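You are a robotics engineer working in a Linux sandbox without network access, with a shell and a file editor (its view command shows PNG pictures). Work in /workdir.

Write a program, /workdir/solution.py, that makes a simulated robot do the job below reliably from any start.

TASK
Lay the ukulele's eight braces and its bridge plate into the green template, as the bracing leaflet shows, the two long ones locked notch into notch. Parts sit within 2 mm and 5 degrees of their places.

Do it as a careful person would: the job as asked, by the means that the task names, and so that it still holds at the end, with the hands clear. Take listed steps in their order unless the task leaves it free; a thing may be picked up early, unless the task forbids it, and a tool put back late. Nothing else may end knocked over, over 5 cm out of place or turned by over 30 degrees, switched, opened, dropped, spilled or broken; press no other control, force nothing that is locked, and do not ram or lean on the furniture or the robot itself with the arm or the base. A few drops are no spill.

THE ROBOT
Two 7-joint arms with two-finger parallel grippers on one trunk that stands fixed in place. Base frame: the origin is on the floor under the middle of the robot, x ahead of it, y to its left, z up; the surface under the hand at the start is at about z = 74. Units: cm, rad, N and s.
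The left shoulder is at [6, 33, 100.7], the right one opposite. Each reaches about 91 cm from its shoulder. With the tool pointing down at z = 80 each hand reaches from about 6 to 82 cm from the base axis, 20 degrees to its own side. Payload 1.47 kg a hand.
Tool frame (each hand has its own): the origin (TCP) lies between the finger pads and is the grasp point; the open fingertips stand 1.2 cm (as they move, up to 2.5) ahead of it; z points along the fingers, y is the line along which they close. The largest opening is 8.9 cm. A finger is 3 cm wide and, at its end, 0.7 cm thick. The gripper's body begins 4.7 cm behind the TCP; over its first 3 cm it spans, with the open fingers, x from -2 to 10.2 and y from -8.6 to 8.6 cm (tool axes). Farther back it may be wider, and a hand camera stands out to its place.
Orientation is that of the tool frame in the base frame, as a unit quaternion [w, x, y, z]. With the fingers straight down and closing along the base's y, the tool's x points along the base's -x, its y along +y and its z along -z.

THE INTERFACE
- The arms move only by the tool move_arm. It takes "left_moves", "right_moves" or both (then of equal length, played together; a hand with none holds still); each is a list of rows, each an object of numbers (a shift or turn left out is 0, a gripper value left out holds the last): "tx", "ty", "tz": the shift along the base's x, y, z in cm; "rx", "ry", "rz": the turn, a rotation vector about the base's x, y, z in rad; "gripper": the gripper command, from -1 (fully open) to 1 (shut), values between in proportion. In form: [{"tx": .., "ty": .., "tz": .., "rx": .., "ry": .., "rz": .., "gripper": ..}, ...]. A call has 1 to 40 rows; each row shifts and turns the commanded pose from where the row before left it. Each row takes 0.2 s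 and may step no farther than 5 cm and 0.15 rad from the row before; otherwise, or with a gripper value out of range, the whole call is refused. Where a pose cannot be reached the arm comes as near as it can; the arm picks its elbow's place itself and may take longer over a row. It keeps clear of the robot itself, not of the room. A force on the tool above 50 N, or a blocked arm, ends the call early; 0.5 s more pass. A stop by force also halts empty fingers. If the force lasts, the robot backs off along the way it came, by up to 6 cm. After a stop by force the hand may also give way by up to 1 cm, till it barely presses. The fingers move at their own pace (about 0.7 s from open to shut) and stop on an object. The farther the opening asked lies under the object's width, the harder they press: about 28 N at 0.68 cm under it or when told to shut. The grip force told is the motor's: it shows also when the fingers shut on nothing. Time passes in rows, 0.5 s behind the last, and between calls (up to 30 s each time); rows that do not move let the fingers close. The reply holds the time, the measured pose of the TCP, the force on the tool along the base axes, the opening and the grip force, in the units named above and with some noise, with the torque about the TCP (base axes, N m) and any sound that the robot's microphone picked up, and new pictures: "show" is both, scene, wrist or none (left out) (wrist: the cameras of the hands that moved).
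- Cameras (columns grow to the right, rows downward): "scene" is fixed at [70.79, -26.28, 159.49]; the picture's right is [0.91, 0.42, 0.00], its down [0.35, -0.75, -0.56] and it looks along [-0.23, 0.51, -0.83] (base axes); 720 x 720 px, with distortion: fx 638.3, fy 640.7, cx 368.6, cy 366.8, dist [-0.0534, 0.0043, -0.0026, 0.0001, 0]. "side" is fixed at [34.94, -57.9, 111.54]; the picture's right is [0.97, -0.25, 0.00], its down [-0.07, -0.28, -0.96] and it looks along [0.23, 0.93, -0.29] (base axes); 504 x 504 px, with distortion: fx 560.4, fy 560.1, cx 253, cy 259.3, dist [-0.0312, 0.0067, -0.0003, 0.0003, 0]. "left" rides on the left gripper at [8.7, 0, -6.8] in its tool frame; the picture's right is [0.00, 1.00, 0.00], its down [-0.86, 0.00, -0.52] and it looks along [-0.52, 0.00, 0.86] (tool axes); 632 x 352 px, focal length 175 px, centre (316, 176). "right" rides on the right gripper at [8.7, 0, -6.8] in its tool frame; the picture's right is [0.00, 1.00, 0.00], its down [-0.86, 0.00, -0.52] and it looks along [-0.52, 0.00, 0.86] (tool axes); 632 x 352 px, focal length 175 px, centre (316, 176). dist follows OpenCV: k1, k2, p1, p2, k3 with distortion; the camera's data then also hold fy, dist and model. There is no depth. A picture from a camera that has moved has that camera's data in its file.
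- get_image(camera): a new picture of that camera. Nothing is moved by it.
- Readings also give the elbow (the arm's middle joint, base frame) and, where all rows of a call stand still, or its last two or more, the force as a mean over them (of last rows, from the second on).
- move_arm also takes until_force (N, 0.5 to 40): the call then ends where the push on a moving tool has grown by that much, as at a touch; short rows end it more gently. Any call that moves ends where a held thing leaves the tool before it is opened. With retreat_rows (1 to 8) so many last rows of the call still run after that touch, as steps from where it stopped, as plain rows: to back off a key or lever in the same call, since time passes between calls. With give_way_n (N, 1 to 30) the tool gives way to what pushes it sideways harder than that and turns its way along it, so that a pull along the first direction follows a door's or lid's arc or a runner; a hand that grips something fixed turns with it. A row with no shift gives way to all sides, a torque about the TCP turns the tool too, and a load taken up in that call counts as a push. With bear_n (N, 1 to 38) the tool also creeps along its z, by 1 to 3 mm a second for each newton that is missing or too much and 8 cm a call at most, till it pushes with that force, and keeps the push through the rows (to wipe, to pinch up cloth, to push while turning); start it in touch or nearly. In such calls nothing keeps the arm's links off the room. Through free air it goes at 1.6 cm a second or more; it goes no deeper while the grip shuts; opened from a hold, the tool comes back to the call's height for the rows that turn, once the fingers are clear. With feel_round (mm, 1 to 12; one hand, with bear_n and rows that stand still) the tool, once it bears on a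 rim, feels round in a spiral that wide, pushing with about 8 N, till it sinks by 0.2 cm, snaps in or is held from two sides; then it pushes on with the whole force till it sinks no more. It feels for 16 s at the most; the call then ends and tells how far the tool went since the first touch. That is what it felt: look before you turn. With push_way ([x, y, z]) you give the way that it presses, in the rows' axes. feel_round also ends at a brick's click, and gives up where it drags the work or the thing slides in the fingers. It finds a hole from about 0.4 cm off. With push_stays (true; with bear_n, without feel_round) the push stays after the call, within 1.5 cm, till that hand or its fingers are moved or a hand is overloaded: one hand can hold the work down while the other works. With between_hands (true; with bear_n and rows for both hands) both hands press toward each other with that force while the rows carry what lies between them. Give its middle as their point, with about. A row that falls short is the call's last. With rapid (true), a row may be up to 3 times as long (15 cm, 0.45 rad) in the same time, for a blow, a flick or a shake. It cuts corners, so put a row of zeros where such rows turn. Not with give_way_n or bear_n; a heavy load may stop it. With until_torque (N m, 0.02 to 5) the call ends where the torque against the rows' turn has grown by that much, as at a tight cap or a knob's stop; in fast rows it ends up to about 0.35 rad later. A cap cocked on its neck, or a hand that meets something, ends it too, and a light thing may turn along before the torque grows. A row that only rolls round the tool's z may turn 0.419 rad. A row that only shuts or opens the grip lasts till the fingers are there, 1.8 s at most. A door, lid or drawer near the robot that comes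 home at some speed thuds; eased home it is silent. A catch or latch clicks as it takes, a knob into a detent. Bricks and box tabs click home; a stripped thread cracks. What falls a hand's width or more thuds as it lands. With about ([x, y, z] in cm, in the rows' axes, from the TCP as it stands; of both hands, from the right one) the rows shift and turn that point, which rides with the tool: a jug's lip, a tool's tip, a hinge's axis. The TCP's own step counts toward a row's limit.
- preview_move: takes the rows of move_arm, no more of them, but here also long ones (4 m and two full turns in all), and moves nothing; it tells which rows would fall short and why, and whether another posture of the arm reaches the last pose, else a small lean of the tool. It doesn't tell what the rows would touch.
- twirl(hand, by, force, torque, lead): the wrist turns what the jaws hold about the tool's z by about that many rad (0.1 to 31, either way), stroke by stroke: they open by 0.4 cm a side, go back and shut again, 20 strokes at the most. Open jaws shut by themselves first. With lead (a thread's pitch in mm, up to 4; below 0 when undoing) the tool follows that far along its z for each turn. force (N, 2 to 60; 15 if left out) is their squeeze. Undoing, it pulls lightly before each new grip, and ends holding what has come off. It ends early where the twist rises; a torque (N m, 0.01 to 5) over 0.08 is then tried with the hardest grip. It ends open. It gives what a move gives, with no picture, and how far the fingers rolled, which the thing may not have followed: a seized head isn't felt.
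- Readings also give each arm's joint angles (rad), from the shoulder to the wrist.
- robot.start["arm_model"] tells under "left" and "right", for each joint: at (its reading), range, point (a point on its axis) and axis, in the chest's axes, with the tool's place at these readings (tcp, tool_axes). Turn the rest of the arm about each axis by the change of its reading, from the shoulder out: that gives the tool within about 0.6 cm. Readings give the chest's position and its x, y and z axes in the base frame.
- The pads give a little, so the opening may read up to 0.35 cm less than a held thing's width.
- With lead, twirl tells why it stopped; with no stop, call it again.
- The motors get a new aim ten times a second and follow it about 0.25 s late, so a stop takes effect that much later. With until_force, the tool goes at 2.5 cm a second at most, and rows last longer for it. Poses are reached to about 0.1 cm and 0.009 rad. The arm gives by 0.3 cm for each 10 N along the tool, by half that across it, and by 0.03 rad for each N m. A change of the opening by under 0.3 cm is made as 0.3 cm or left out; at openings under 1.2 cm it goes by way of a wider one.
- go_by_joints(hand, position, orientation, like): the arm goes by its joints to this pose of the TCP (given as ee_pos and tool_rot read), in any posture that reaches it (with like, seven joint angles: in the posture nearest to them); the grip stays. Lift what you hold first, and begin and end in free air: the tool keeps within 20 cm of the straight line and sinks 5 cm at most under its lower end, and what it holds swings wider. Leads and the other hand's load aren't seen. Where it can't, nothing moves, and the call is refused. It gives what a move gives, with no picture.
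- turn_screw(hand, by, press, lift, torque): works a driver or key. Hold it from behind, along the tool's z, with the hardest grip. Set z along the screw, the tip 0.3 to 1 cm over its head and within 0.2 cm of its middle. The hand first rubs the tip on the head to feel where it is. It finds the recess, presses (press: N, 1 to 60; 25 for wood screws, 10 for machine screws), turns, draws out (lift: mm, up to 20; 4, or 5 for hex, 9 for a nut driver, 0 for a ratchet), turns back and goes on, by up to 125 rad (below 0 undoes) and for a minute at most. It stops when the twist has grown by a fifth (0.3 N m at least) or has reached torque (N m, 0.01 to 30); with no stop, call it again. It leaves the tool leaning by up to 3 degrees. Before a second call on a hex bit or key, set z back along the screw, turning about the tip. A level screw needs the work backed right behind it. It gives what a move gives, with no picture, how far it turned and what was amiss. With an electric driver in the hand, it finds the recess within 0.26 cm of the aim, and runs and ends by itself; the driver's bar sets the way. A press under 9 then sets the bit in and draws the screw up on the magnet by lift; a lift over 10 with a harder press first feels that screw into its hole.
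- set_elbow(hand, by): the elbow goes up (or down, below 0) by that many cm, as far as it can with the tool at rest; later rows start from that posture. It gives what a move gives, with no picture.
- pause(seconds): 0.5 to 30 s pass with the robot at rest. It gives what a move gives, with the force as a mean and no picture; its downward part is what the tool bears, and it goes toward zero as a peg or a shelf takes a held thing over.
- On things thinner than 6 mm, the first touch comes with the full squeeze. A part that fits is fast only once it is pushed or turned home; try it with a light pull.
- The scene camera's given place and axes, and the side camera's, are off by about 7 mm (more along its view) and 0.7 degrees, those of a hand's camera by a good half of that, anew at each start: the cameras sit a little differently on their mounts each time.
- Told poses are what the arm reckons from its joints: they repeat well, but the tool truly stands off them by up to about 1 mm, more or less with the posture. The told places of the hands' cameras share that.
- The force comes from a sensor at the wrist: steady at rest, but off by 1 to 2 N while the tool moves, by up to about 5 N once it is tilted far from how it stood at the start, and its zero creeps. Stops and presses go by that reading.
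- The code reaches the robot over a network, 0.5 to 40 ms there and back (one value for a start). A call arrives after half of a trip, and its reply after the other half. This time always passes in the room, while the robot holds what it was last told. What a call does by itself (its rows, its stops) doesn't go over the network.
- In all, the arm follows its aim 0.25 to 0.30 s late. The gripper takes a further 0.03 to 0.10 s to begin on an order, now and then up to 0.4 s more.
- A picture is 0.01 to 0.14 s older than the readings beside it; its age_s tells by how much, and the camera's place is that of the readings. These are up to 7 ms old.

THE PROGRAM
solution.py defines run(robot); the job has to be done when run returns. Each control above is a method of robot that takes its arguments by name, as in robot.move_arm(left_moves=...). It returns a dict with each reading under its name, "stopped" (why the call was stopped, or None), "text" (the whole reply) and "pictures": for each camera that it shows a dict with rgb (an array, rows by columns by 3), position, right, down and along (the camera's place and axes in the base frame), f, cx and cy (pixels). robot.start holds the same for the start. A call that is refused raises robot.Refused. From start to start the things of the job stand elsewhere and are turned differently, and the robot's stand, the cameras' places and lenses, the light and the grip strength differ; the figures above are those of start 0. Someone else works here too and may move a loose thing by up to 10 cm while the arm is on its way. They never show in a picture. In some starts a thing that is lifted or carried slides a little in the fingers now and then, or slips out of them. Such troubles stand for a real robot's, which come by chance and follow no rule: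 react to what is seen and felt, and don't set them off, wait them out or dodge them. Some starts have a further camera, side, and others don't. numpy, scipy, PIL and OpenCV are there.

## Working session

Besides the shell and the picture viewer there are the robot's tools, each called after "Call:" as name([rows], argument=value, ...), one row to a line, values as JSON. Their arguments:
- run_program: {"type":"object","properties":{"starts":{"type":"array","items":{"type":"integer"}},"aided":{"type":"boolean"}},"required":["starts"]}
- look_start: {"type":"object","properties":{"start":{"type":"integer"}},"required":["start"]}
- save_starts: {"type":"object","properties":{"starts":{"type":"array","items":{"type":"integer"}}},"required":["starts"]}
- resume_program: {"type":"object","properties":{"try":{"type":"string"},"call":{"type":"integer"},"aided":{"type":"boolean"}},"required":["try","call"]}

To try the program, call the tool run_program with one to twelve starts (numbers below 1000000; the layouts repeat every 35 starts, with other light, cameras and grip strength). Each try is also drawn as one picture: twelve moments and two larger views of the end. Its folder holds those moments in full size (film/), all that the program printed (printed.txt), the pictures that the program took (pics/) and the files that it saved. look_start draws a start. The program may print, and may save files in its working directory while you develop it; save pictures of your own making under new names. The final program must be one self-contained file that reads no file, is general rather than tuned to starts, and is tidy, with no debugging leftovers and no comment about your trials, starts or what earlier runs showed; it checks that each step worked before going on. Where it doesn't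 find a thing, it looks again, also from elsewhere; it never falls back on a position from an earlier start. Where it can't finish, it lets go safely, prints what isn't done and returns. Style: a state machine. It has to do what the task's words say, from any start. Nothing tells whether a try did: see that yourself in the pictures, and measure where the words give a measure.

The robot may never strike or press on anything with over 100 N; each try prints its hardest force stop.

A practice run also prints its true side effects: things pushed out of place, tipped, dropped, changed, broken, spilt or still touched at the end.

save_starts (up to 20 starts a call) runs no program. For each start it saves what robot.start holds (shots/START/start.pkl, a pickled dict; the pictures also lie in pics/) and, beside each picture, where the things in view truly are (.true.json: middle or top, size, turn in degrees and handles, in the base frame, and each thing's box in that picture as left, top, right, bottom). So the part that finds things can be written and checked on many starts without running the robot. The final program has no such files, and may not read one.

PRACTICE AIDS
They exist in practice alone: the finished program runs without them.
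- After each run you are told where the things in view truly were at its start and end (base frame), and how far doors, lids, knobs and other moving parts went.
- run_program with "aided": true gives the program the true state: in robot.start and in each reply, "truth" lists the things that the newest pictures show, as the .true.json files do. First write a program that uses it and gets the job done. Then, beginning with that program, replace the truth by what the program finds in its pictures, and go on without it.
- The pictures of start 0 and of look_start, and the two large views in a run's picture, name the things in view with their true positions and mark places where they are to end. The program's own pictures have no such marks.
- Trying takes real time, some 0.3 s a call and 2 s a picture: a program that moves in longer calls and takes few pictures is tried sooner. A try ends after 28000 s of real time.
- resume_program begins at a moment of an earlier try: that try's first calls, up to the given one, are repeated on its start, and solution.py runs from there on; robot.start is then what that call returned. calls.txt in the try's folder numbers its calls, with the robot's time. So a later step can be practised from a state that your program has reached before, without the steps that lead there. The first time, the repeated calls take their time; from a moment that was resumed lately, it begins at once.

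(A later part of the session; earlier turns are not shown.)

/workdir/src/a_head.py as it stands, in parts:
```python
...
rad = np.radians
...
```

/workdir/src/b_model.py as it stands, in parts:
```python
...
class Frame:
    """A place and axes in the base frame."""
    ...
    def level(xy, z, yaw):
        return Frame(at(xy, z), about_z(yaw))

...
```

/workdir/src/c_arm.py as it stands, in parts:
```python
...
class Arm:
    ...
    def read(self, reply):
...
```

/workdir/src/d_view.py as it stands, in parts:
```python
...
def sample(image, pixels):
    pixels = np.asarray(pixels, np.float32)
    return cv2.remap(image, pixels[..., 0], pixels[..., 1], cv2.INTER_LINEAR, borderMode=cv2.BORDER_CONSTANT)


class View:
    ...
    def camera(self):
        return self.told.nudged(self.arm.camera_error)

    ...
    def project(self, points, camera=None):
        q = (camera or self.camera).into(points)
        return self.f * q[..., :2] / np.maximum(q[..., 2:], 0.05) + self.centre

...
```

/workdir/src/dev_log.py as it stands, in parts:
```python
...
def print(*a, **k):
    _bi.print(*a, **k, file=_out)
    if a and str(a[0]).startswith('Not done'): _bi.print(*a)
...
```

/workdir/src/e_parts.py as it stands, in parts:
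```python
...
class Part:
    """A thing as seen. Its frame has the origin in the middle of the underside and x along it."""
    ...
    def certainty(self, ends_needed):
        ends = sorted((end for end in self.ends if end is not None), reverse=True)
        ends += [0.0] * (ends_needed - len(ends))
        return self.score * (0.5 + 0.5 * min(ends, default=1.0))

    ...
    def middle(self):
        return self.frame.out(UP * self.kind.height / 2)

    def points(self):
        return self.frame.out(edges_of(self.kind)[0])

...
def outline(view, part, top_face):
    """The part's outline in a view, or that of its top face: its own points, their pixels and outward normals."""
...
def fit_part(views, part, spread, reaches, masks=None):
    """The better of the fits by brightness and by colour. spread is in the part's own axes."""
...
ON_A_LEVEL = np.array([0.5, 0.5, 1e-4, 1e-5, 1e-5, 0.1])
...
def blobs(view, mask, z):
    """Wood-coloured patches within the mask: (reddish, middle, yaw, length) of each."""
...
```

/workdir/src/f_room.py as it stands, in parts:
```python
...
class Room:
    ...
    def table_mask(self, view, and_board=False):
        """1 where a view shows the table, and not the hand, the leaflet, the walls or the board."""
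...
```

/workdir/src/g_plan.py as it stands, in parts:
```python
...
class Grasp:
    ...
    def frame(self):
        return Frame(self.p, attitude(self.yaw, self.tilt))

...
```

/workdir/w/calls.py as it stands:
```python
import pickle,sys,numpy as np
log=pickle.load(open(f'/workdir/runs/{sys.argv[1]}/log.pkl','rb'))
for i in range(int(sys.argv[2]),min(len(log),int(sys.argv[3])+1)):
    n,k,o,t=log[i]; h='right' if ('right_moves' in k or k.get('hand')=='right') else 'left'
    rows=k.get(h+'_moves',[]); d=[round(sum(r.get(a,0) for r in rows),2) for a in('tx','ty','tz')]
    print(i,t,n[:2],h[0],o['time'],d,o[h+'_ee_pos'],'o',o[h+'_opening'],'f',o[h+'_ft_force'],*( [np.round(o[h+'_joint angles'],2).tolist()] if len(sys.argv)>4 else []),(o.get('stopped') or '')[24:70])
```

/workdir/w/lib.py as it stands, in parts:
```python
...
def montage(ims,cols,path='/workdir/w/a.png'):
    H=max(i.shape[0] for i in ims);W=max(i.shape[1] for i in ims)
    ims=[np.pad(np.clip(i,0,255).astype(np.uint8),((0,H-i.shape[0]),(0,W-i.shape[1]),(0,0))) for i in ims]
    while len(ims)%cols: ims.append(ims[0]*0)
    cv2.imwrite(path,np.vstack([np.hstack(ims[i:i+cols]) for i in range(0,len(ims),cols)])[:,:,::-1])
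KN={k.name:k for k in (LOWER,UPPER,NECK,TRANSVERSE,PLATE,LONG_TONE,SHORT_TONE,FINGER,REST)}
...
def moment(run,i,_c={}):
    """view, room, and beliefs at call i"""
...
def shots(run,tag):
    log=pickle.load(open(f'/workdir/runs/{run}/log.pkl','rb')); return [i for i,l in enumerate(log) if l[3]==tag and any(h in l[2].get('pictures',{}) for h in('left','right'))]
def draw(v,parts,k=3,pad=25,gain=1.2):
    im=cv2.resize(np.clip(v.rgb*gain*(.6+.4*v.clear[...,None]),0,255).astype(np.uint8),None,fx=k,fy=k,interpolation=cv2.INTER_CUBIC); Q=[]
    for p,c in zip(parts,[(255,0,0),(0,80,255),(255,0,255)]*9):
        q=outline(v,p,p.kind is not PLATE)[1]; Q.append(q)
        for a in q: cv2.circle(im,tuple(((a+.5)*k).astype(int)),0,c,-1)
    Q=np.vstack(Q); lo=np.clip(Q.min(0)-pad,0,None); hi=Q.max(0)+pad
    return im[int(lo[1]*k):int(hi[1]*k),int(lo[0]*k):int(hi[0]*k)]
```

Call:
run_program(starts=[0,18,19,20,21,28,29,31,33,34], aided=true)

```text
start 0: the program ran to its end; ended at 506 s after 263 calls; force stops 0; side effects: none; picture: runs/026_start0/film.png
truly, at the start (base frame, cm): lower cross brace middle [50.7, 55.6, 74.7], turned 7.0 degrees; upper cross brace middle [69.0, 45.0, 74.7], turned -3.0 degrees; transverse bar middle [60.4, 49.0, 74.8], turned 0.0 degrees; neck brace middle [40.0, 49.5, 74.4], turned -17.0 degrees; long tone bar middle [55.4, -1.1, 74.6], turned -124.0 degrees; short tone bar middle [38.3, 18.7, 74.6], turned 118.0 degrees; finger brace middle [62.7, -5.4, 74.5], turned 99.0 degrees; finger brace middle [63.7, 1.9, 74.5], turned 72.0 degrees; bridge plate middle [68.6, -4.2, 75.0], turned 2.0 degrees; white plug middle [52.0, -18.4, 74.5], turned 90.0 degrees; white plug middle [52.0, -22.6, 74.5], turned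 90.0 degrees; plate rest middle [68.6, -4.2, 74.4], turned -88.0 degrees; white lead middle [62.0, -20.4, 74.2]; yellow plug middle [48.9, -31.9, 74.5], turned 0.0 degrees; yellow plug middle [53.1, -31.9, 74.5], turned 0.0 degrees
truly, at the end (base frame, cm): lower cross brace middle [63.4, 24.2, 76.6], turned -45.0 degrees; upper cross brace middle [60.6, 24.2, 76.6], turned -135.0 degrees; transverse bar middle [62.0, 36.7, 76.6], turned 0.0 degrees; neck brace middle [62.1, 39.5, 76.2], turned 0.0 degrees; long tone bar middle [61.7, 14.7, 76.5], turned -14.0 degrees; short tone bar middle [61.4, 11.3, 76.4], turned 166.0 degrees; finger brace middle [54.6, 21.9, 76.4], turned 135.0 degrees; finger brace middle [69.4, 21.9, 76.4], turned -135.0 degrees; bridge plate middle [62.0, 19.9, 76.1], turned -90.0 degrees; yellow lead middle [51.1, -41.0, 74.2]; yellow plug middle [48.9, -31.9, 74.5], turned 0.0 degrees; yellow plug middle [53.1, -31.9, 74.5], turned 0.0 degrees; white plug middle [52.0, -22.6, 74.5], turned 90.0 degrees; white plug middle [52.0, -18.4, 74.5], turned 90.0 degrees; bracing leaflet middle [86.8, 21.2, 87.3], turned -88.0 degrees; white lead middle [62.0, -20.4, 74.2]

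start 18: the program ran to its end; ended at 676 s after 340 calls; force stops 0; side effects: none; picture: runs/026_start18/film.png
truly, at the start (base frame, cm): lower cross brace middle [67.3, 59.1, 74.7], turned -2.0 degrees; upper cross brace middle [61.9, 53.8, 74.7], turned 2.0 degrees; transverse bar middle [70.7, 49.6, 74.8], turned -5.0 degrees; neck brace middle [41.0, 41.2, 74.4], turned -46.0 degrees; long tone bar middle [65.1, -8.0, 74.6], turned 81.0 degrees; short tone bar middle [50.4, -3.3, 74.6], turned 12.0 degrees; finger brace middle [58.0, -12.7, 74.5], turned -179.0 degrees; finger brace middle [83.2, -5.8, 74.5], turned -131.0 degrees; bridge plate middle [72.6, 0.8, 75.0], turned -14.0 degrees; white plug middle [52.0, -18.4, 74.5], turned 90.0 degrees; white plug middle [52.0, -22.6, 74.5], turned 90.0 degrees; white lead middle [62.0, -20.5, 74.2]; yellow plug middle [48.9, -32.0, 74.5], turned 0.0 degrees; yellow plug middle [53.1, -32.0, 74.5], turned 0.0 degrees; plate rest middle [72.6, 0.8, 74.4], turned -104.0 degrees; yellow lead middle [51.0, -41.0, 74.2]
truly, at the end (base frame, cm): lower cross brace middle [63.4, 24.3, 76.6], turned -45.0 degrees; upper cross brace middle [60.5, 24.2, 76.6], turned -135.0 degrees; transverse bar middle [62.1, 36.7, 76.6], turned 0.0 degrees; neck brace middle [62.1, 39.4, 76.2], turned 0.0 degrees; long tone bar middle [61.7, 14.7, 76.5], turned 166.0 degrees; short tone bar middle [61.5, 11.3, 76.4], turned 166.0 degrees; finger brace middle [69.4, 21.8, 76.4], turned -134.0 degrees; finger brace middle [54.6, 21.9, 76.4], turned -45.0 degrees; bridge plate middle [62.1, 19.9, 76.1], turned -90.0 degrees; yellow lead middle [51.0, -41.0, 74.2]; yellow plug middle [48.9, -32.0,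 74.5], turned 0.0 degrees; yellow plug middle [53.1, -32.0, 74.5], turned 0.0 degrees; white plug middle [52.0, -22.6, 74.5], turned 90.0 degrees; white plug middle [52.0, -18.4, 74.5], turned 90.0 degrees; bracing leaflet middle [87.4, 19.4, 87.3], turned -89.0 degrees; white lead middle [62.0, -20.5, 74.2]

start 19: the program ran to its end; ended at 615 s after 314 calls; force stops 0; side effects: none; picture: runs/026_start19/film.png
truly, at the start (base frame, cm): lower cross brace middle [49.5, 57.7, 74.7], turned -177.0 degrees; upper cross brace middle [62.9, 53.6, 74.7], turned 7.0 degrees; transverse bar middle [61.2, 46.9, 74.8], turned -10.0 degrees; neck brace middle [75.9, 60.5, 74.4], turned 168.0 degrees; long tone bar middle [42.8, 6.9, 74.6], turned 151.0 degrees; short tone bar middle [39.3, -7.3, 74.6], turned -29.0 degrees; finger brace middle [54.9, 1.2, 74.5], turned -113.0 degrees; finger brace middle [44.5, 1.0, 74.5], turned -174.0 degrees; bridge plate middle [69.4, -4.1, 75.0], turned -19.0 degrees; white plug middle [52.0, -18.4, 74.5], turned 90.0 degrees; plate rest middle [69.4, -4.1, 74.4], turned -109.0 degrees; white plug middle [52.0, -22.6, 74.5], turned 90.0 degrees; white lead middle [62.0, -20.4, 74.2]; yellow plug middle [48.9, -31.9, 74.5], turned 0.0 degrees; yellow plug middle [53.1, -31.9, 74.5], turned 0.0 degrees
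truly, at the end (base frame, cm): lower cross brace middle [63.4, 24.3, 76.6], turned -45.0 degrees; upper cross brace middle [60.5, 24.2, 76.6], turned -135.0 degrees; transverse bar middle [62.1, 36.8, 76.6], turned 0.0 degrees; neck brace middle [62.1, 39.4, 76.2], turned 180.0 degrees; long tone bar middle [61.7, 14.7, 76.5], turned 166.0 degrees; short tone bar middle [61.5, 11.4, 76.4], turned -14.0 degrees; finger brace middle [54.6, 21.9, 76.4], turned -45.0 degrees; finger brace middle [69.4, 21.9, 76.4], turned -135.0 degrees; bridge plate middle [62.1, 19.9, 76.1], turned -90.0 degrees; yellow lead middle [51.1, -41.0, 74.2]; yellow plug middle [48.9, -31.9, 74.5], turned 0.0 degrees; yellow plug middle [53.1, -31.9, 74.5], turned 0.0 degrees; white plug middle [52.0, -22.6, 74.5], turned 90.0 degrees; white plug middle [52.0, -18.4, 74.5], turned 90.0 degrees; bracing leaflet middle [87.8, 24.2, 87.3], turned -90.0 degrees; white lead middle [62.0, -20.4, 74.2]

start 20: the program ran to its end; ended at 657 s after 323 calls; force stops 0; side effects: none; picture: runs/026_start20/film.png
truly, at the start (base frame, cm): lower cross brace middle [58.9, 58.2, 74.7], turned -4.0 degrees; upper cross brace middle [60.0, 54.3, 74.7], turned -3.0 degrees; transverse bar middle [58.3, 51.3, 74.8], turned 0.0 degrees; neck brace middle [54.6, 45.4, 74.4], turned -12.0 degrees; long tone bar middle [45.3, 24.2, 74.6], turned 106.0 degrees; short tone bar middle [82.9, -4.6, 74.6], turned -155.0 degrees; finger brace middle [55.5, -7.7, 74.5], turned -122.0 degrees; finger brace middle [64.9, 3.0, 74.5], turned 9.0 degrees; bridge plate middle [64.8, -8.0, 75.0], turned 34.0 degrees; plate rest middle [64.8, -8.0, 74.4], turned -56.0 degrees; white plug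 middle [52.0, -18.4, 74.5], turned 90.0 degrees; white plug middle [52.0, -22.6, 74.5], turned 90.0 degrees; white lead middle [62.0, -20.5, 74.2]; yellow plug middle [53.1, -32.0, 74.5], turned 0.0 degrees; yellow plug middle [48.9, -32.0, 74.5], turned 0.0 degrees
truly, at the end (base frame, cm): lower cross brace middle [63.4, 24.2, 76.6], turned -45.0 degrees; upper cross brace middle [60.6, 24.2, 76.6], turned -135.0 degrees; transverse bar middle [62.1, 36.7, 76.6], turned 0.0 degrees; neck brace middle [62.1, 39.4, 76.2], turned 0.0 degrees; long tone bar middle [61.7, 14.7, 76.5], turned 166.0 degrees; short tone bar middle [61.5, 11.3, 76.4], turned -14.0 degrees; finger brace middle [69.4, 21.8, 76.4], turned 45.0 degrees; finger brace middle [54.6, 21.9, 76.4], turned 134.0 degrees; bridge plate middle [62.1, 19.9, 76.1], turned -90.0 degrees; yellow lead middle [51.0, -41.0, 74.2]; yellow plug middle [48.9, -32.0, 74.5], turned 0.0 degrees; yellow plug middle [53.1, -32.0, 74.5], turned 0.0 degrees; white plug middle [52.0, -22.6, 74.5], turned 90.0 degrees; white plug middle [52.0, -18.4, 74.5], turned 90.0 degrees; bracing leaflet middle [86.8, 22.9, 87.3], turned -90.0 degrees; white lead middle [62.0, -20.5, 74.2]

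start 21: the program ran to its end; ended at 787 s after 407 calls; force stops 1, the hardest at 50 N; side effects: none; picture: runs/026_start21/film.png
truly, at the start (base frame, cm): lower cross brace middle [60.9, 65.0, 74.7], turned -10.0 degrees; upper cross brace middle [56.5, 59.5, 74.7], turned -2.0 degrees; transverse bar middle [60.0, 55.2, 74.8], turned 1.0 degrees; neck brace middle [54.3, 50.3, 74.4], turned -4.0 degrees; long tone bar middle [45.7, -2.2, 74.6], turned -14.0 degrees; short tone bar middle [43.7, 10.9, 74.6], turned 38.0 degrees; finger brace middle [69.4, 7.0, 74.5], turned -10.0 degrees; finger brace middle [54.9, 0.2, 74.5], turned 102.0 degrees; bridge plate middle [73.7, -1.1, 75.0], turned 37.0 degrees; white plug middle [52.0, -13.4, 74.5], turned 90.0 degrees; white plug middle [52.0, -17.6, 74.5], turned 90.0 degrees; yellow plug middle [48.9, -26.9, 74.5], turned 0.0 degrees; white lead middle [62.0, -15.4, 74.2]; yellow plug middle [53.1, -26.9, 74.5], turned 0.0 degrees
truly, at the end (base frame, cm): lower cross brace middle [63.4, 29.3, 76.6], turned -45.0 degrees; upper cross brace middle [60.6, 29.3, 76.6], turned -135.0 degrees; transverse bar middle [62.1, 41.7, 76.6], turned 0.0 degrees; neck brace middle [62.1, 44.4, 76.2], turned 0.0 degrees; long tone bar middle [61.7, 19.7, 76.5], turned -14.0 degrees; short tone bar middle [61.4, 16.3, 76.4], turned 166.0 degrees; finger brace middle [54.6, 26.9, 76.4], turned -45.0 degrees; finger brace middle [69.4, 26.8, 76.4], turned -135.0 degrees; bridge plate middle [62.1, 24.9, 76.1], turned -90.0 degrees; yellow lead middle [51.1, -36.0, 74.2]; yellow plug middle [48.9, -26.9, 74.5], turned 0.0 degrees; yellow plug middle [53.1, -26.9, 74.5], turned 0.0 degrees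; bracing leaflet middle [86.7, 29.4, 87.3], turned -93.0 degrees; white plug middle [52.0, -17.6, 74.5], turned 90.0 degrees; white plug middle [52.0, -13.4, 74.5], turned 90.0 degrees; white lead middle [62.0, -15.4, 74.2]

start 28: the program ran to its end; ended at 506 s after 267 calls; force stops 0; side effects: none; picture: runs/026_start28/film.png
truly, at the start (base frame, cm): lower cross brace middle [61.5, 58.0, 74.7], turned 0.0 degrees; upper cross brace middle [68.2, 60.9, 74.7], turned 2.0 degrees; transverse bar middle [50.4, 52.4, 74.8], turned 169.0 degrees; neck brace middle [66.5, 49.1, 74.4], turned 14.0 degrees; long tone bar middle [53.9, -9.1, 74.6], turned -75.0 degrees; short tone bar middle [65.3, -12.9, 74.6], turned 172.0 degrees; finger brace middle [72.6, -9.2, 74.5], turned -102.0 degrees; finger brace middle [53.8, 1.0, 74.5], turned 13.0 degrees; bridge plate middle [68.5, 0.2, 75.0], turned -31.0 degrees; white plug middle [52.0, -18.4, 74.5], turned 90.0 degrees; white plug middle [52.0, -22.6, 74.5], turned 90.0 degrees; white lead middle [62.0, -20.4, 74.2]; yellow plug middle [48.9, -31.9, 74.5], turned 0.0 degrees
truly, at the end (base frame, cm): lower cross brace middle [63.4, 24.2, 76.6], turned -45.0 degrees; upper cross brace middle [60.5, 24.2, 76.6], turned -135.0 degrees; transverse bar middle [62.0, 36.7, 76.6], turned 180.0 degrees; neck brace middle [62.1, 39.4, 76.2], turned 0.0 degrees; long tone bar middle [61.6, 14.7, 76.5], turned -14.0 degrees; short tone bar middle [61.5, 11.3, 76.4], turned 166.0 degrees; finger brace middle [54.6, 21.9, 76.4], turned -46.0 degrees; finger brace middle [69.4, 21.9, 76.4], turned -135.0 degrees; bridge plate middle [61.9, 19.9, 76.1], turned -90.0 degrees; yellow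 lead middle [51.1, -41.0, 74.2]; yellow plug middle [48.9, -31.9, 74.5], turned 0.0 degrees; yellow plug middle [53.1, -31.9, 74.5], turned 0.0 degrees; white plug middle [52.0, -22.6, 74.5], turned 90.0 degrees; white plug middle [52.0, -18.4, 74.5], turned 90.0 degrees; bracing leaflet middle [86.3, 21.4, 87.3], turned -88.0 degrees; white lead middle [62.0, -20.4, 74.2]

start 29: the program ran to its end; ended at 495 s after 267 calls; force stops 0; side effects: none; picture: runs/026_start29/film.png
truly, at the start (base frame, cm): lower cross brace middle [60.0, 60.0, 74.7], turned -175.0 degrees; upper cross brace middle [61.4, 55.5, 74.7], turned 1.0 degrees; transverse bar middle [64.9, 51.5, 74.8], turned 3.0 degrees; neck brace middle [66.5, 47.3, 74.4], turned -12.0 degrees; long tone bar middle [41.3, -1.0, 74.6], turned 88.0 degrees; short tone bar middle [61.5, -0.1, 74.6], turned -80.0 degrees; finger brace middle [55.4, 3.4, 74.5], turned -104.0 degrees; finger brace middle [52.5, -3.3, 74.5], turned -103.0 degrees; bridge plate middle [70.7, -7.0, 75.0], turned -20.0 degrees; white plug middle [52.0, -18.4, 74.5], turned 90.0 degrees; white plug middle [52.0, -22.6, 74.5], turned 90.0 degrees; white lead middle [62.0, -20.5, 74.2]; yellow plug middle [48.9, -32.0, 74.5], turned 0.0 degrees
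truly, at the end (base frame, cm): lower cross brace middle [63.4, 24.2, 76.6], turned -45.0 degrees; upper cross brace middle [60.6, 24.2, 76.6], turned -135.0 degrees; transverse bar middle [62.1, 36.7, 76.6], turned 0.0 degrees; neck brace middle [62.1, 39.4, 76.2], turned 0.0 degrees; long tone bar middle [61.7, 14.7, 76.5], turned 166.0 degrees; short tone bar middle [61.4, 11.3, 76.4], turned -14.0 degrees; finger brace middle [69.4, 21.9, 76.4], turned 45.0 degrees; finger brace middle [54.6, 21.9, 76.4], turned -46.0 degrees; bridge plate middle [62.1, 19.9, 76.1], turned -90.0 degrees; yellow lead middle [51.0, -41.0, 74.2]; yellow plug middle [48.9, -32.0, 74.5], turned 0.0 degrees; yellow plug middle [53.1, -32.0, 74.5], turned 0.0 degrees; white plug middle [52.0, -22.6, 74.5], turned 90.0 degrees; white plug middle [52.0, -18.4, 74.5], turned 90.0 degrees; bracing leaflet middle [86.6, 23.5, 87.3], turned -92.0 degrees; white lead middle [62.0, -20.5, 74.2]

start 31: the program ran to its end; ended at 656 s after 345 calls; force stops 0; side effects: none; picture: runs/026_start31/film.png
truly, at the start (base frame, cm): lower cross brace middle [64.6, 60.4, 74.7], turned -1.0 degrees; upper cross brace middle [58.8, 54.0, 74.7], turned -2.0 degrees; transverse bar middle [53.6, 45.9, 74.8], turned 17.0 degrees; neck brace middle [41.5, 31.3, 74.4], turned -72.0 degrees; long tone bar middle [39.1, 18.3, 74.6], turned -33.0 degrees; short tone bar middle [69.2, -8.0, 74.6], turned -179.0 degrees; finger brace middle [78.7, -4.0, 74.5], turned -171.0 degrees; finger brace middle [43.5, -5.1, 74.5], turned 33.0 degrees; bridge plate middle [60.0, -0.8, 75.0], turned 12.0 degrees; plate rest middle [60.0, -0.8, 74.4], turned -78.0 degrees; white plug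 middle [52.0, -18.4, 74.5], turned 90.0 degrees; white plug middle [52.0, -22.6, 74.5], turned 90.0 degrees; white lead middle [62.0, -20.4, 74.2]; yellow plug middle [48.9, -31.9, 74.5], turned 0.0 degrees; yellow plug middle [53.1, -31.9, 74.5], turned 0.0 degrees
truly, at the end (base frame, cm): lower cross brace middle [63.4, 24.3, 76.6], turned -45.0 degrees; upper cross brace middle [60.5, 24.2, 76.6], turned -135.0 degrees; transverse bar middle [62.1, 36.8, 76.6], turned 0.0 degrees; neck brace middle [62.0, 39.5, 76.2], turned 0.0 degrees; long tone bar middle [61.7, 14.8, 76.5], turned -14.0 degrees; short tone bar middle [61.5, 11.3, 76.4], turned -14.0 degrees; finger brace middle [54.6, 21.9, 76.4], turned -45.0 degrees; finger brace middle [69.4, 21.9, 76.4], turned -134.0 degrees; bridge plate middle [62.0, 19.9, 76.1], turned -90.0 degrees; yellow lead middle [51.1, -41.0, 74.2]; yellow plug middle [48.9, -31.9, 74.5], turned 0.0 degrees; yellow plug middle [53.1, -31.9, 74.5], turned 0.0 degrees; white plug middle [52.0, -22.6, 74.5], turned 90.0 degrees; white plug middle [52.0, -18.4, 74.5], turned 90.0 degrees; bracing leaflet middle [87.8, 26.3, 87.3], turned -90.0 degrees; white lead middle [62.0, -20.4, 74.2]

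start 33: the program ran to its end; ended at 550 s after 283 calls; force stops 0; side effects: none; picture: runs/026_start33/film.png
truly, at the start (base frame, cm): lower cross brace middle [55.2, 64.6, 74.7], turned -1.0 degrees; upper cross brace middle [60.2, 59.5, 74.7], turned 5.0 degrees; transverse bar middle [48.6, 55.4, 74.8], turned 0.0 degrees; neck brace middle [65.4, 52.2, 74.4], turned 144.0 degrees; long tone bar middle [56.1, -8.9, 74.6], turned -17.0 degrees; short tone bar middle [39.2, 22.9, 74.6], turned -64.0 degrees; finger brace middle [45.1, 11.2, 74.5], turned 123.0 degrees; finger brace middle [67.4, 4.8, 74.5], turned -96.0 degrees; bridge plate middle [60.4, 4.4, 75.0], turned -6.0 degrees; plate rest middle [60.4, 4.4, 74.4], turned -96.0 degrees; white plug middle [52.0, -13.4, 74.5], turned 90.0 degrees; white plug middle [52.0, -17.6, 74.5], turned 90.0 degrees; white lead middle [62.0, -15.5, 74.2]; yellow plug middle [48.9, -27.0, 74.5], turned 0.0 degrees; yellow plug middle [53.1, -27.0, 74.5], turned 0.0 degrees
truly, at the end (base frame, cm): lower cross brace middle [63.4, 29.2, 76.6], turned -45.0 degrees; upper cross brace middle [60.6, 29.2, 76.6], turned -135.0 degrees; transverse bar middle [62.1, 41.7, 76.6], turned 0.0 degrees; neck brace middle [62.1, 44.4, 76.2], turned -180.0 degrees; long tone bar middle [61.7, 19.7, 76.5], turned -14.0 degrees; short tone bar middle [61.5, 16.3, 76.4], turned -14.0 degrees; finger brace middle [69.4, 26.8, 76.4], turned -135.0 degrees; finger brace middle [54.6, 26.9, 76.4], turned -45.0 degrees; bridge plate middle [62.0, 24.9, 76.1], turned -90.0 degrees; yellow lead middle [51.0, -36.0, 74.2]; yellow plug middle [48.9, -27.0, 74.5], turned 0.0 degrees; yellow plug middle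 [53.1, -27.0, 74.5], turned 0.0 degrees; bracing leaflet middle [86.7, 33.8, 87.3], turned -87.0 degrees; white plug middle [52.0, -17.6, 74.5], turned 90.0 degrees; white plug middle [52.0, -13.4, 74.5], turned 90.0 degrees; white lead middle [62.0, -15.5, 74.2]

start 34: the program ran to its end; ended at 454 s after 245 calls; force stops 0; side effects: none; picture: runs/026_start34/film.png
truly, at the start (base frame, cm): lower cross brace middle [47.6, 58.1, 74.7], turned -179.0 degrees; upper cross brace middle [55.8, 54.2, 74.7], turned -2.0 degrees; transverse bar middle [60.5, 50.3, 74.8], turned -178.0 degrees; neck brace middle [60.1, 46.4, 74.4], turned 8.0 degrees; long tone bar middle [53.2, 2.6, 74.6], turned -11.0 degrees; short tone bar middle [69.7, 3.6, 74.6], turned -13.0 degrees; finger brace middle [70.3, -14.3, 74.5], turned -32.0 degrees; finger brace middle [39.7, -2.9, 74.5], turned 158.0 degrees; bridge plate middle [63.1, -7.3, 75.0], turned 8.0 degrees; white plug middle [52.0, -18.4, 74.5], turned 90.0 degrees; white plug middle [52.0, -22.6, 74.5], turned 90.0 degrees; plate rest middle [63.1, -7.3, 74.4], turned -82.0 degrees; white lead middle [62.0, -20.4, 74.2]; yellow plug middle [48.9, -31.9, 74.5], turned 0.0 degrees
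truly, at the end (base frame, cm): lower cross brace middle [63.4, 24.2, 76.6], turned -45.0 degrees; upper cross brace middle [60.6, 24.2, 76.6], turned -135.0 degrees; transverse bar middle [62.1, 36.8, 76.6], turned -180.0 degrees; neck brace middle [62.1, 39.4, 76.2], turned 0.0 degrees; long tone bar middle [61.7, 14.7, 76.5], turned -14.0 degrees; short tone bar middle [61.5, 11.3, 76.4], turned -14.0 degrees; finger brace middle [54.6, 21.9, 76.4], turned -45.0 degrees; finger brace middle [69.4, 21.8, 76.4], turned -135.0 degrees; bridge plate middle [62.0, 19.9, 76.1], turned -90.0 degrees; yellow lead middle [51.1, -41.0, 74.2]; yellow plug middle [48.9, -31.9, 74.5], turned 0.0 degrees; yellow plug middle [53.1, -31.9, 74.5], turned 0.0 degrees; white plug middle [52.0, -22.6, 74.5], turned 90.0 degrees; white plug middle [52.0, -18.4, 74.5], turned 90.0 degrees; bracing leaflet middle [88.1, 22.1, 87.3], turned -90.0 degrees; white lead middle [62.0, -20.4, 74.2]
```

```bash
cd /workdir; python3 w/sum.py 026 40
```

```text
== 026_start0 ALL SEATED
ok A..R -0.07 0.15 0.64 F-1,-2,3 | W -0.08 0.15 0.60 F-2,-3,2 | W -0.09 0.14 0.46 F-1,-6,3 | ok ok ok SEEN bridge p 0.5 -0.2 0.0 yaw-0 tilt 0;  <set_> off [ 0.6 -0.2] 0.86 ok ok ok off [-0.3 -0.6] 1.0 SEEN finger b 0.4 0.2 0.0 yaw0 tilt 0;  <set_> ok off [0. 0.] 0.0 
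> 231 examine finger bra TRUE [62.7, -5.4, 74.5] 99.0 0 TRUE [69.4, 21.9, 76.4] -135.0 0 F 
ok iiiiiiiii
== 026_start18 ALL SEATED
STOP 47 align row 12 (left hand): the held thing left the tool
 <drop> 
> 49 examine lower cros TRUE [63.8, 28.4, 77.0] -39.0 0 F FOUND stray inverted [61.5 30.1 77.1] 142 1 0.82 
SEEN lower cr -2.9 -0.1 -0.1 yaw-1 tilt 0; down [ 0.04  0.   -0.23]  <set_> 
> 64 examine lower cros POSTURES 0.90 0.34 0.42 0.38 TRUE [43.3, 11.7, 74.7] -68.0 0 F F 
A -0.66 0.17 0.72 F-1,0,0 | 
> 83 withdraw lower cros  <set_> aside [ 0.04 -0.04  0.26] ok ok off [-0.1 -0.5] 1.0 ok ok off [-0.5  0.3] 0.7 SEEN bridge p 0.3 0.2 -0.0 yaw-1 tilt 0; down [ 0.07 -0.1  -0.31]  <set_> STOP 196 align row 7 (left hand): the held thing left the tool
 <drop> 
> 198 examine bridge pla POSTURES 0.97 0.24 TRUE [46.2, 7.5, 74.2] 6.0 0 F 
> 205 drag bridge pla N8.9 n7.2 DRAG [-2.   0.1  0. ] [-1.6  0.  -0. ] [3.03 0.53 7.16]
ok ok ok ok  <set_> ok iiiiiiiii
== 026_start19 ALL SEATED
ok ok 
> 88 drag neck brace N9.5 n2.1 DRAG [-1.5 -3.7  0. ] [-0.7 -1.8 -0.7] [0.53 1.44 2.14]
off [ 0.  -0.3] 0.08 
> 99 examine neck brace POSTURES 0.31 0.92 0.64 0.44 TRUE [76.0, 60.4, 74.7] 162.0 90 FOUND  lying [76.  60.3 74.7] 163 0 0.93 
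SEEN neck bra 0.1 -0.0 -0.0 yaw-1 tilt 90;  <set_> aside [-0.08  0.41 -0.  ] SEEN neck bra -0.1 0.0 -0.0 yaw0 tilt 90; 
> 128 hand_over neck brace MET True 1.39 [-0.37  0.7   0.84]  <set_> 
> 143 examine neck brace POSTURES 1.00 0.57 0.56 0.99 TRUE [33.1, 2.5, 74.4] -180.0 0 F 
ok ok SEEN bridge p 0.3 0.0 -0.0 yaw0 tilt 0;  <set_> ok ok ok ok ok iiiiiiiii
== 026_start20 ALL SEATED
ok ok 
> 83 drag neck brace N9.1 n7.4 DRAG [-1.2  1.6  0. ] [-0.9  1.5 -0. ] [ 1.77 -2.18  7.4 ]
ok ok  <set_> ok 
> 169 search None 
> 188 examine long tone  TRUE [45.3, 24.2, 74.6] 106.0 0 
> 193 search None 
> 207 examine long tone  POSTURES 1.00 0.45 0.45 0.35 TRUE [45.3, 24.2, 74.6] 106.0 0 F 
ok  <set_> ok ok ok iiiiiiiii
== 026_start21 ALL SEATED
STOP 41 align row 5 (left hand): the held thing left the tool
 <drop> 
> 43 examine lower cros POSTURES 0.42 0.62 0.25 0.20 TRUE [62.2, 62.5, 74.3] -14.0 90 F FOUND  lying [62.3 62.4 74.4] -14 0 0.94 
SEEN lower cr -0.0 -0.0 -0.1 yaw0 tilt 90; 
> 61 hand_over lower cros MET True 0.72 [-0.74 -0.38  1.8 ]  <set_> 
> 78 examine lower cros POSTURES 0.92 0.33 0.36 0.38 TRUE [41.9, 4.8, 74.7] -180.0 0 F F 
ok ok 
> 137 drag neck brace N9.0 n6.7 n7.0 DRAG [-3.7  1.6  0. ] [-3.3  1.5 -0. ] [ 2.81 -1.78  7.03]
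ok ok down [ 0.1   0.02 -0.27]  <set_> ok ok ok ok STOP 288 take row 1 (left hand): the force on the tool passed its limit at 50 N (the readings are from after the 
A -0.63 -0.17 0.11 F0,0,0 | 
> 294 withdraw finger bra  <set_> aside [ 0.05 -0.01 -0.56] PRESS -0.00
PRESS -0.01
off [0. 0.] 0.0 
> 309 examine finger bra TRUE [69.8, 7.5, 74.3] -12.0 90 TRUE [69.4, 26.8, 76.4] -135.0 0 
> 315 search None 
> 328 examine finger bra POSTURES 0.74 1.00 0.34 0.71 TRUE [69.8, 7.5, 74.3] -12.0 90 TRUE [69.4, 26.8, 76.4] -135.0 0 FOUND  lying [70.   7.6 74.3] -12 0 1.0 
SEEN finger b 0.0 -0.1 -0.0 yaw0 tilt 90;  <set_> SEEN finger b 0.0 -0.2 -0.0 yaw0 tilt 90; 
> 356 hand_over finger bra MET True 0.61 [-0.31 -0.36 -0.29]  <set_> 
> 375 examine finger bra POSTURES 1.00 0.57 0.57 0.58 TRUE [42.0, 1.9, 74.5] 0.0 0 TRUE [69.4, 26.8, 76.4] -135.0 0 F 
ok iiiiiiiii
== 026_start28 ALL SEATED
ok  <set_> ok ok ok off [-0.  -0.3] 0.68 ok ok  <set_> ok ok SEEN finger b 0.1 0.3 -0.0 yaw-0 tilt 0;  <set_> ok iiiiiiiii
== 026_start29 ALL SEATED
<set_> ok ok ok ok  <set_> ok ok ok ok ok iiiiiiiii
== 026_start31 ALL SEATED
SEEN lower cr 0.1 -0.3 -0.1 yaw-1 tilt 0;  <set_> STOP 41 set_aside row 14 (left hand): the held thing left the tool
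 <drop> 
> 43 examine lower cros TRUE [58.1, 49.7, 76.0] -40.0 176 F FOUND stray inverted [57.8 49.8 76.1] 142 4 0.79 
SEEN lower cr -0.3 -0.1 -0.1 yaw-2 tilt 176; down [ 0.05  0.06 -0.23]  <set_> 
> 63 examine lower cros POSTURES 0.44 0.24 0.35 1.00 TRUE [39.6, 8.2, 74.8] -39.0 180 F FOUND  inverted [39.4  8.4 74.8] 142 0 1.0 
SEEN lower cr -0.2 0.1 0.0 yaw-1 tilt 180; 
> 77 hand_over lower cros MET True 0.73 [-0.37  1.17  2.68]  <set_> 
> 94 examine lower cros POSTURES 0.81 0.33 0.39 0.36 TRUE [42.4, 2.5, 74.7] 179.0 0 F F 
ok ok ok ok ok ok  <set_> ok ok  <set_> ok iiiiiiiINSPECT upper 0.93 [ 0.04 -0.07  0.31] -0.5
i
== 026_start33 ALL SEATED
SEEN lower cr -0.3 -0.0 -0.1 yaw0 tilt 0;  <set_> ok ok ok ok ok 
> 154 search None 
> 171 examine long tone  TRUE [56.1, -8.9, 74.6] -17.0 0 
> 176 search None 
> 188 examine long tone  POSTURES 0.98 0.45 0.49 0.43 TRUE [56.1, -8.9, 74.6] -17.0 0 F 
ok ok ok ok iiiiiiiii
== 026_start34 ALL SEATED
ok ok ok ok off [-0.   0.1] 0.67 ok ok ok ok  <set_> ok iiiiiiiii
```

```bash
cd /workdir; python3 w/calls.py 026_start21 280 300; grep -n "288\|294" runs/026_start21/dev.txt; cat w/tr.py; python3 w/tr.py 026_start21 270 312 "finger brace"
```

```text
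280 release mo l 553.7 [0.0, 0.0, 4.5] [69.36, 26.85, 82.79] o 1.3 f [0.3, 0.2, 0.1] 
281 press mo l 555.4 [0.09, 0.08, -1.54] [69.46, 26.92, 81.26] o 0.0 f [0.4, 0.2, -0.1] 
282 press mo l 556.6 [-0.01, -0.02, -1.25] [69.47, 26.89, 80.01] o 0.0 f [0.1, 0.1, -0.1] 
283 press mo l 559.0 [0.0, 0.0, -1.3] [69.51, 26.89, 79.27] o 0.0 f [0.4, -0.1, 0.6] hand): the force on the tool changed by as muc
284 press mo l 560.0 [0.0, 0.0, 4.5] [69.43, 26.89, 83.76] o 0.0 f [0.8, 0.1, 0.1] 
285 approach mo l 562.9 [-7.44, -18.41, -2.32] [62.0, 8.44, 81.47] o 1.8 f [0.4, 0.0, -0.2] 
286 take mo l 564.2 [7.42, -1.53, -2.1] [69.39, 7.01, 79.33] o 1.8 f [0.4, -0.3, -0.5] 
287 take mo l 565.7 [0.0, 0.0, -2.4] [69.45, 6.93, 76.91] o 1.8 f [0.3, -0.2, 0.3] 
288 take mo l 566.6 [0, 0, 0] [69.48, 6.93, 77.07] o 0.58 f [0.9, -0.5, 1.8] and): the force on the tool passed its limit a
289 take mo l 567.5 [0.0, 0.0, 2.0] [69.45, 6.96, 78.93] o 0.61 f [0.6, 0.0, -0.3] 
290 align mo l 570.1 [-14.85, 20.03, 3.06] [54.59, 26.96, 81.97] o 0.61 f [0.3, -0.2, -0.2] 
291 insert mo l 571.1 [0.08, 0.5, -1.88] [54.68, 27.41, 80.19] o 0.61 f [0.0, -0.1, -0.1] 
292 insert mo l 571.9 [0.02, 0.05, -0.3] [54.66, 27.52, 79.82] o 0.61 f [0.4, 0.1, -0.1] 
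293 insert mo l 574.4 [0.0, 0.0, -1.38] [54.7, 27.5, 78.98] o 0.61 f [0.5, 0.2, 0.4] hand): the force on the tool changed by as muc
294 insert mo l 577.5 [0.71, 0.7, -0.0] [55.35, 28.15, 78.73] o 0.65 f [-2.1, -0.9, 4.4] 
295 withdraw mo l 579.8 [0.0, 0.0, 2.5] [55.35, 28.16, 81.2] o 0.61 f [0.4, 0.4, 0.1] 
296 set_aside mo l 581.6 [-13.28, 0.68, -2.16] [42.08, 28.84, 79.02] o 0.61 f [0.5, -0.2, 0.2] 
297 set_aside mo l 582.8 [0.0, 0.0, -1.1] [42.09, 28.84, 77.89] o 0.61 f [0.3, 0.3, 0.0] 
298 set_aside mo l 586.1 [0.0, 0.0, -1.8] [42.12, 28.82, 76.51] o 0.61 f [-0.2, -0.1, 0.5] hand): the force on the tool changed by as muc
299 set_aside mo l 587.2 [0, 0, 0] [42.14, 28.82, 76.54] o 1.8 f [1.0, 0.4, 1.0] 
300 set_aside mo l 588.2 [-0.0, -0.03, 4.5] [41.98, 28.81, 80.98] o 1.8 f [-0.1, 0.3, -0.3] 
28:off [-0.2  0.2] 1.0 SEEN finger b 0.0 -0.0 -0.0 yaw0 tilt 0; down [ 0.02 -0.04 -0.04] STOP 288 take stopped in row 1 (left hand): the force on the tool passed its limit at 50 N (the readings are from after the 
30:> 294 withdraw finger bra 
import pickle,sys
log=pickle.load(open(f'/workdir/runs/{sys.argv[1]}/log.pkl','rb')); last={}
for i in range(int(sys.argv[2]),min(len(log),int(sys.argv[3]))):
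    for t in log[i][2].get('truth',[]):
        if any(a in t['name'] for a in sys.argv[4:]):
            s=(t['centre'],t['yaw'],t['tilt']); k=(t['name'],str(s))
            if k not in last: print(i,log[i][3],t['name'],*s)
            last[k]=1
270 take finger brace [69.4, 7.0, 74.5] -10.0 0
270 take finger brace [55.0, 0.2, 76.5] 102.0 0
271 align finger brace [69.6, 26.9, 79.6] -136.0 0
272 insert finger brace [69.9, 27.4, 77.8] -136.0 13
273 insert finger brace [69.8, 27.4, 77.4] -136.0 13
274 insert finger brace [69.8, 27.3, 76.9] -136.0 13
275 insert finger brace [69.9, 27.2, 76.7] -136.0 13
276 insert finger brace [69.9, 27.3, 76.6] -136.0 6
277 insert finger brace [69.4, 26.9, 76.5] -135.0 6
278 insert finger brace [69.4, 26.9, 76.4] -135.0 1
279 release finger brace [69.4, 26.8, 76.4] -135.0 0
283 press finger brace [69.4, 26.8, 76.3] -135.0 0
288 take finger brace [69.9, 7.4, 74.3] -12.0 90
289 take finger brace [69.8, 7.5, 74.3] -12.0 90
```

```bash
cd /workdir; cat > w/q2.py <<'E'
exec(open('/workdir/w/lib.py').read())
run=sys.argv[1]; c=np.array(eval(sys.argv[2])); yaw=rad(float(sys.argv[3])); kind=KN[sys.argv[4]]
I=[i for t in sys.argv[5:] for i in shots(run,t)]
ims=[]
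for i in I:
    m=moment(run,i); v=m.view
    p=Part(kind,Frame.level(c,m.room.table,yaw)); mask=m.room.table_mask(v)
    px=v.project(p.points()); seen=(sample(mask,px[None])[0]>.99).mean()
    if seen<0.3: continue
    f=fit_part([v],p,ON_A_LEVEL,(5,3,2),[mask])
    B=[(mid.round(1).tolist(),round(np.degrees(y)),round(l,1)) for r,mid,y,l in blobs(v,mask,m.room.table+.6) if np.linalg.norm(mid-c[:2])<8]
    print(i,m.log[i][3],v.camera.origin.round(0),'seen %.2f'%seen,'score %.2f'%f.score,f.ends,'cert %.2f'%f.certainty(2),B)
    v.clear=mask; ims.append(draw(v,[f],k=3))
montage(ims[:8],4)
E
python3 w/q2.py 026_start20 "[45.3,24.2]" 106 "long tone bar" measure_template measure_room measure_right_camera search; cp w/a.png w/b.png; python3 w/q2.py 026_start33 "[56.1,-8.9]" -17 "long tone bar" measure_template measure_room measure_right_camera search
```

```text
5 measure_template [56. 31. 95.] seen 0.63 score 0.99 (None, 0.8333333333333334) cert 0.49 [([45.9, 22.4], 106, 10.0), ([45.7, 22.2], 107, 9.7)]
6 measure_template [68. 31. 95.] seen 0.68 score 1.00 (1.0, None) cert 0.50 [([44.9, 25.7], 107, 10.7), ([44.4, 25.8], 100, 10.4)]
8 measure_template [68. 20. 95.] seen 0.80 score 1.00 (None, None) cert 0.50 [([45.3, 24.5], 106, 13.2), ([45.0, 24.4], 104, 13.2)]
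11 measure_template [56. 20. 95.] seen 0.63 score 0.95 (1.0, None) cert 0.48 [([44.8, 26.1], 105, 10.1), ([44.6, 26.3], 105, 9.6)]
16 measure_room [44. 15. 99.] seen 0.78 score 1.00 (None, 1.0) cert 0.50 [([45.8, 23.0], 106, 11.8), ([45.9, 23.0], 105, 11.8)]
24 measure_right_camera [54. 11. 98.] seen 0.65 score 1.00 (None, 1.0) cert 0.50 [([45.9, 22.1], 107, 10.0), ([45.8, 22.1], 107, 9.9)]
25 measure_right_camera [56. 10. 96.] seen 0.97 score 1.00 (1.0, 1.0) cert 1.00 [([45.3, 24.1], 107, 14.1), ([45.3, 24.2], 106, 14.0)]
26 measure_right_camera [76. -4. 97.] seen 0.74 score 0.93 (0.0, None) cert 0.46 [([45.8, 22.9], 90, 8.0), ([45.4, 22.0], 107, 6.7)]
171 search [68. 30. 96.] seen 0.71 score 0.99 (0.8333333333333334, None) cert 0.50 [([45.1, 25.4], 106, 11.5), ([44.6, 25.4], 103, 11.4)]
172 search [56. 20. 96.] seen 0.67 score 0.97 (1.0, None) cert 0.48 [([44.8, 25.8], 106, 10.7), ([44.7, 25.9], 105, 10.3)]
176 search [44. 16. 99.] seen 0.78 score 1.00 (None, 1.0) cert 0.50 [([45.8, 22.9], 106, 11.7), ([45.9, 22.9], 105, 11.6)]
187 search [76. -4. 97.] seen 0.75 score 0.91 (0.5, None) cert 0.46 [([45.7, 22.9], 90, 8.1), ([45.4, 22.0], 108, 6.8)]
198 search [67. 29. 98.] seen 0.80 score 0.98 (0.8333333333333334, None) cert 0.49 [([45.2, 25.0], 106, 12.4), ([44.9, 24.9], 104, 12.4)]
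199 search [55. 19. 98.] seen 0.98 score 1.00 (1.0, 1.0) cert 1.00 [([45.4, 24.1], 106, 14.0), ([45.3, 24.1], 106, 14.0)]
203 search [ 43.  14. 101.] seen 0.79 score 1.00 (None, 1.0) cert 0.50 [([45.9, 23.1], 106, 11.9), ([45.9, 23.1], 105, 11.9)]
5 measure_template [56. 35. 95.] seen 1.00 score 0.55 (1.0, 1.0) cert 0.55 []
7 measure_template [64. 31. 97.] seen 0.69 score 0.90 (None, 1.0) cert 0.45 []
17 measure_room [ 64.  14. 100.] seen 0.97 score 0.91 (None, 0.8333333333333334) cert 0.46 [([56.1, -9.1], 163, 13.7), ([56.0, -9.3], 164, 13.6)]
25 measure_right_camera [56. 15. 96.] seen 0.53 score 0.92 (1.0, None) cert 0.46 [([58.9, -10.2], 163, 8.0), ([59.1, -10.6], 169, 7.4)]
29 measure_right_camera [52.  3. 98.] seen 0.41 score 1.00 (1.0, None) cert 0.50 [([60.1, -10.2], 163, 5.7), ([60.2, -10.3], 166, 5.3)]
160 search [ 64.  14. 100.] seen 0.97 score 0.90 (None, 0.8333333333333334) cert 0.45 [([56.1, -9.1], 163, 13.7), ([56.0, -9.3], 164, 13.6)]
171 search [52.  3. 98.] seen 0.41 score 1.00 (1.0, None) cert 0.50 [([60.1, -10.2], 163, 5.7), ([60.2, -10.4], 166, 5.4)]
181 search [66. 35. 97.] seen 0.38 score 0.96 (1.0, None) cert 0.48 []
185 search [ 63.  13. 102.] seen 1.00 score 0.99 (1.0, 0.8333333333333334) cert 0.90 [([56.3, -9.2], 163, 14.1), ([56.3, -9.3], 164, 14.1)]
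```

```bash
cd /workdir; cat > w/q3.py <<'E'
exec(open('/workdir/w/lib.py').read())
run=sys.argv[1]; ims=[]
for i in map(int,sys.argv[2:]):
    m=moment(run,i); v=m.view; print(i,m.log[i][3],m.part and (m.part.kind.name,m.part.middle,np.degrees(m.part.frame.yaw)),[(p.kind.name[:6],p.middle.round(1).tolist()) for p in m.loose])
    if v is None: continue
    im=cv2.resize(np.clip(v.rgb*1.2*(.6+.4*m.room.table_mask(v)[...,None]),0,255).astype(np.uint8),None,fx=1.5,fy=1.5)
    for p in m.loose:
        for a in outline(v,p,False)[1]: cv2.circle(im,tuple(((a+.5)*1.5).astype(int)),0,(255,0,0),-1)
    ims.append(im)
montage(ims,1 if len(ims)<3 else 2)
E
python3 w/calls.py 026_start0 228 236; python3 w/q3.py 026_start0 231
```

```text
228 press mo l 439.5 [0.0, 0.0, -1.5] [69.35, 21.82, 80.02] o 0.0 f [0.1, -0.3, 0.5] 
229 press mo l 441.8 [0.0, 0.0, -1.3] [69.35, 21.82, 79.31] o 0.0 f [-0.1, 0.0, 1.0] and): the force on the tool changed by as much
230 press mo l 442.7 [0.0, 0.0, 4.5] [69.27, 21.87, 83.79] o 0.0 f [0.0, -0.1, 0.6] 
231 approach mo l 448.7 [-3.33, -13.13, -2.38] [66.05, 8.68, 81.42] o 1.79 f [0.2, -0.2, 0.6] 
232 examine mo l 450.3 [0, 0, 0] [66.05, 8.69, 81.41] o 0.0 f [0.2, -0.2, 0.5] 
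233 examine mo l 451.4 [0.0, 0.0, 7.25] [66.06, 8.7, 88.57] o 0.0 f [0.0, 0.0, 0.7] 
234 examine go l 452.7 [0, 0, 0] [65.98, 8.69, 88.69] o 0.0 f [0.0, -0.1, 0.1] 
235 examine mo l 453.9 [-0.02, 1.36, 0.0] [65.99, 10.06, 88.72] o 0.0 f [0.2, 0.1, 0.7] 
236 examine mo l 455.8 [-6.47, 1.89, -6.0] [59.46, 11.98, 82.7] o 0.0 f [0.1, 0.1, 0.5] 
231 approach ('finger brace', array([63.718,  1.64 , 74.48 ]), np.float64(72.14764517038735)) [('finger', [63.7, 1.6, 74.5]), ('finger', [62.7, -5.5, 74.5])]
```

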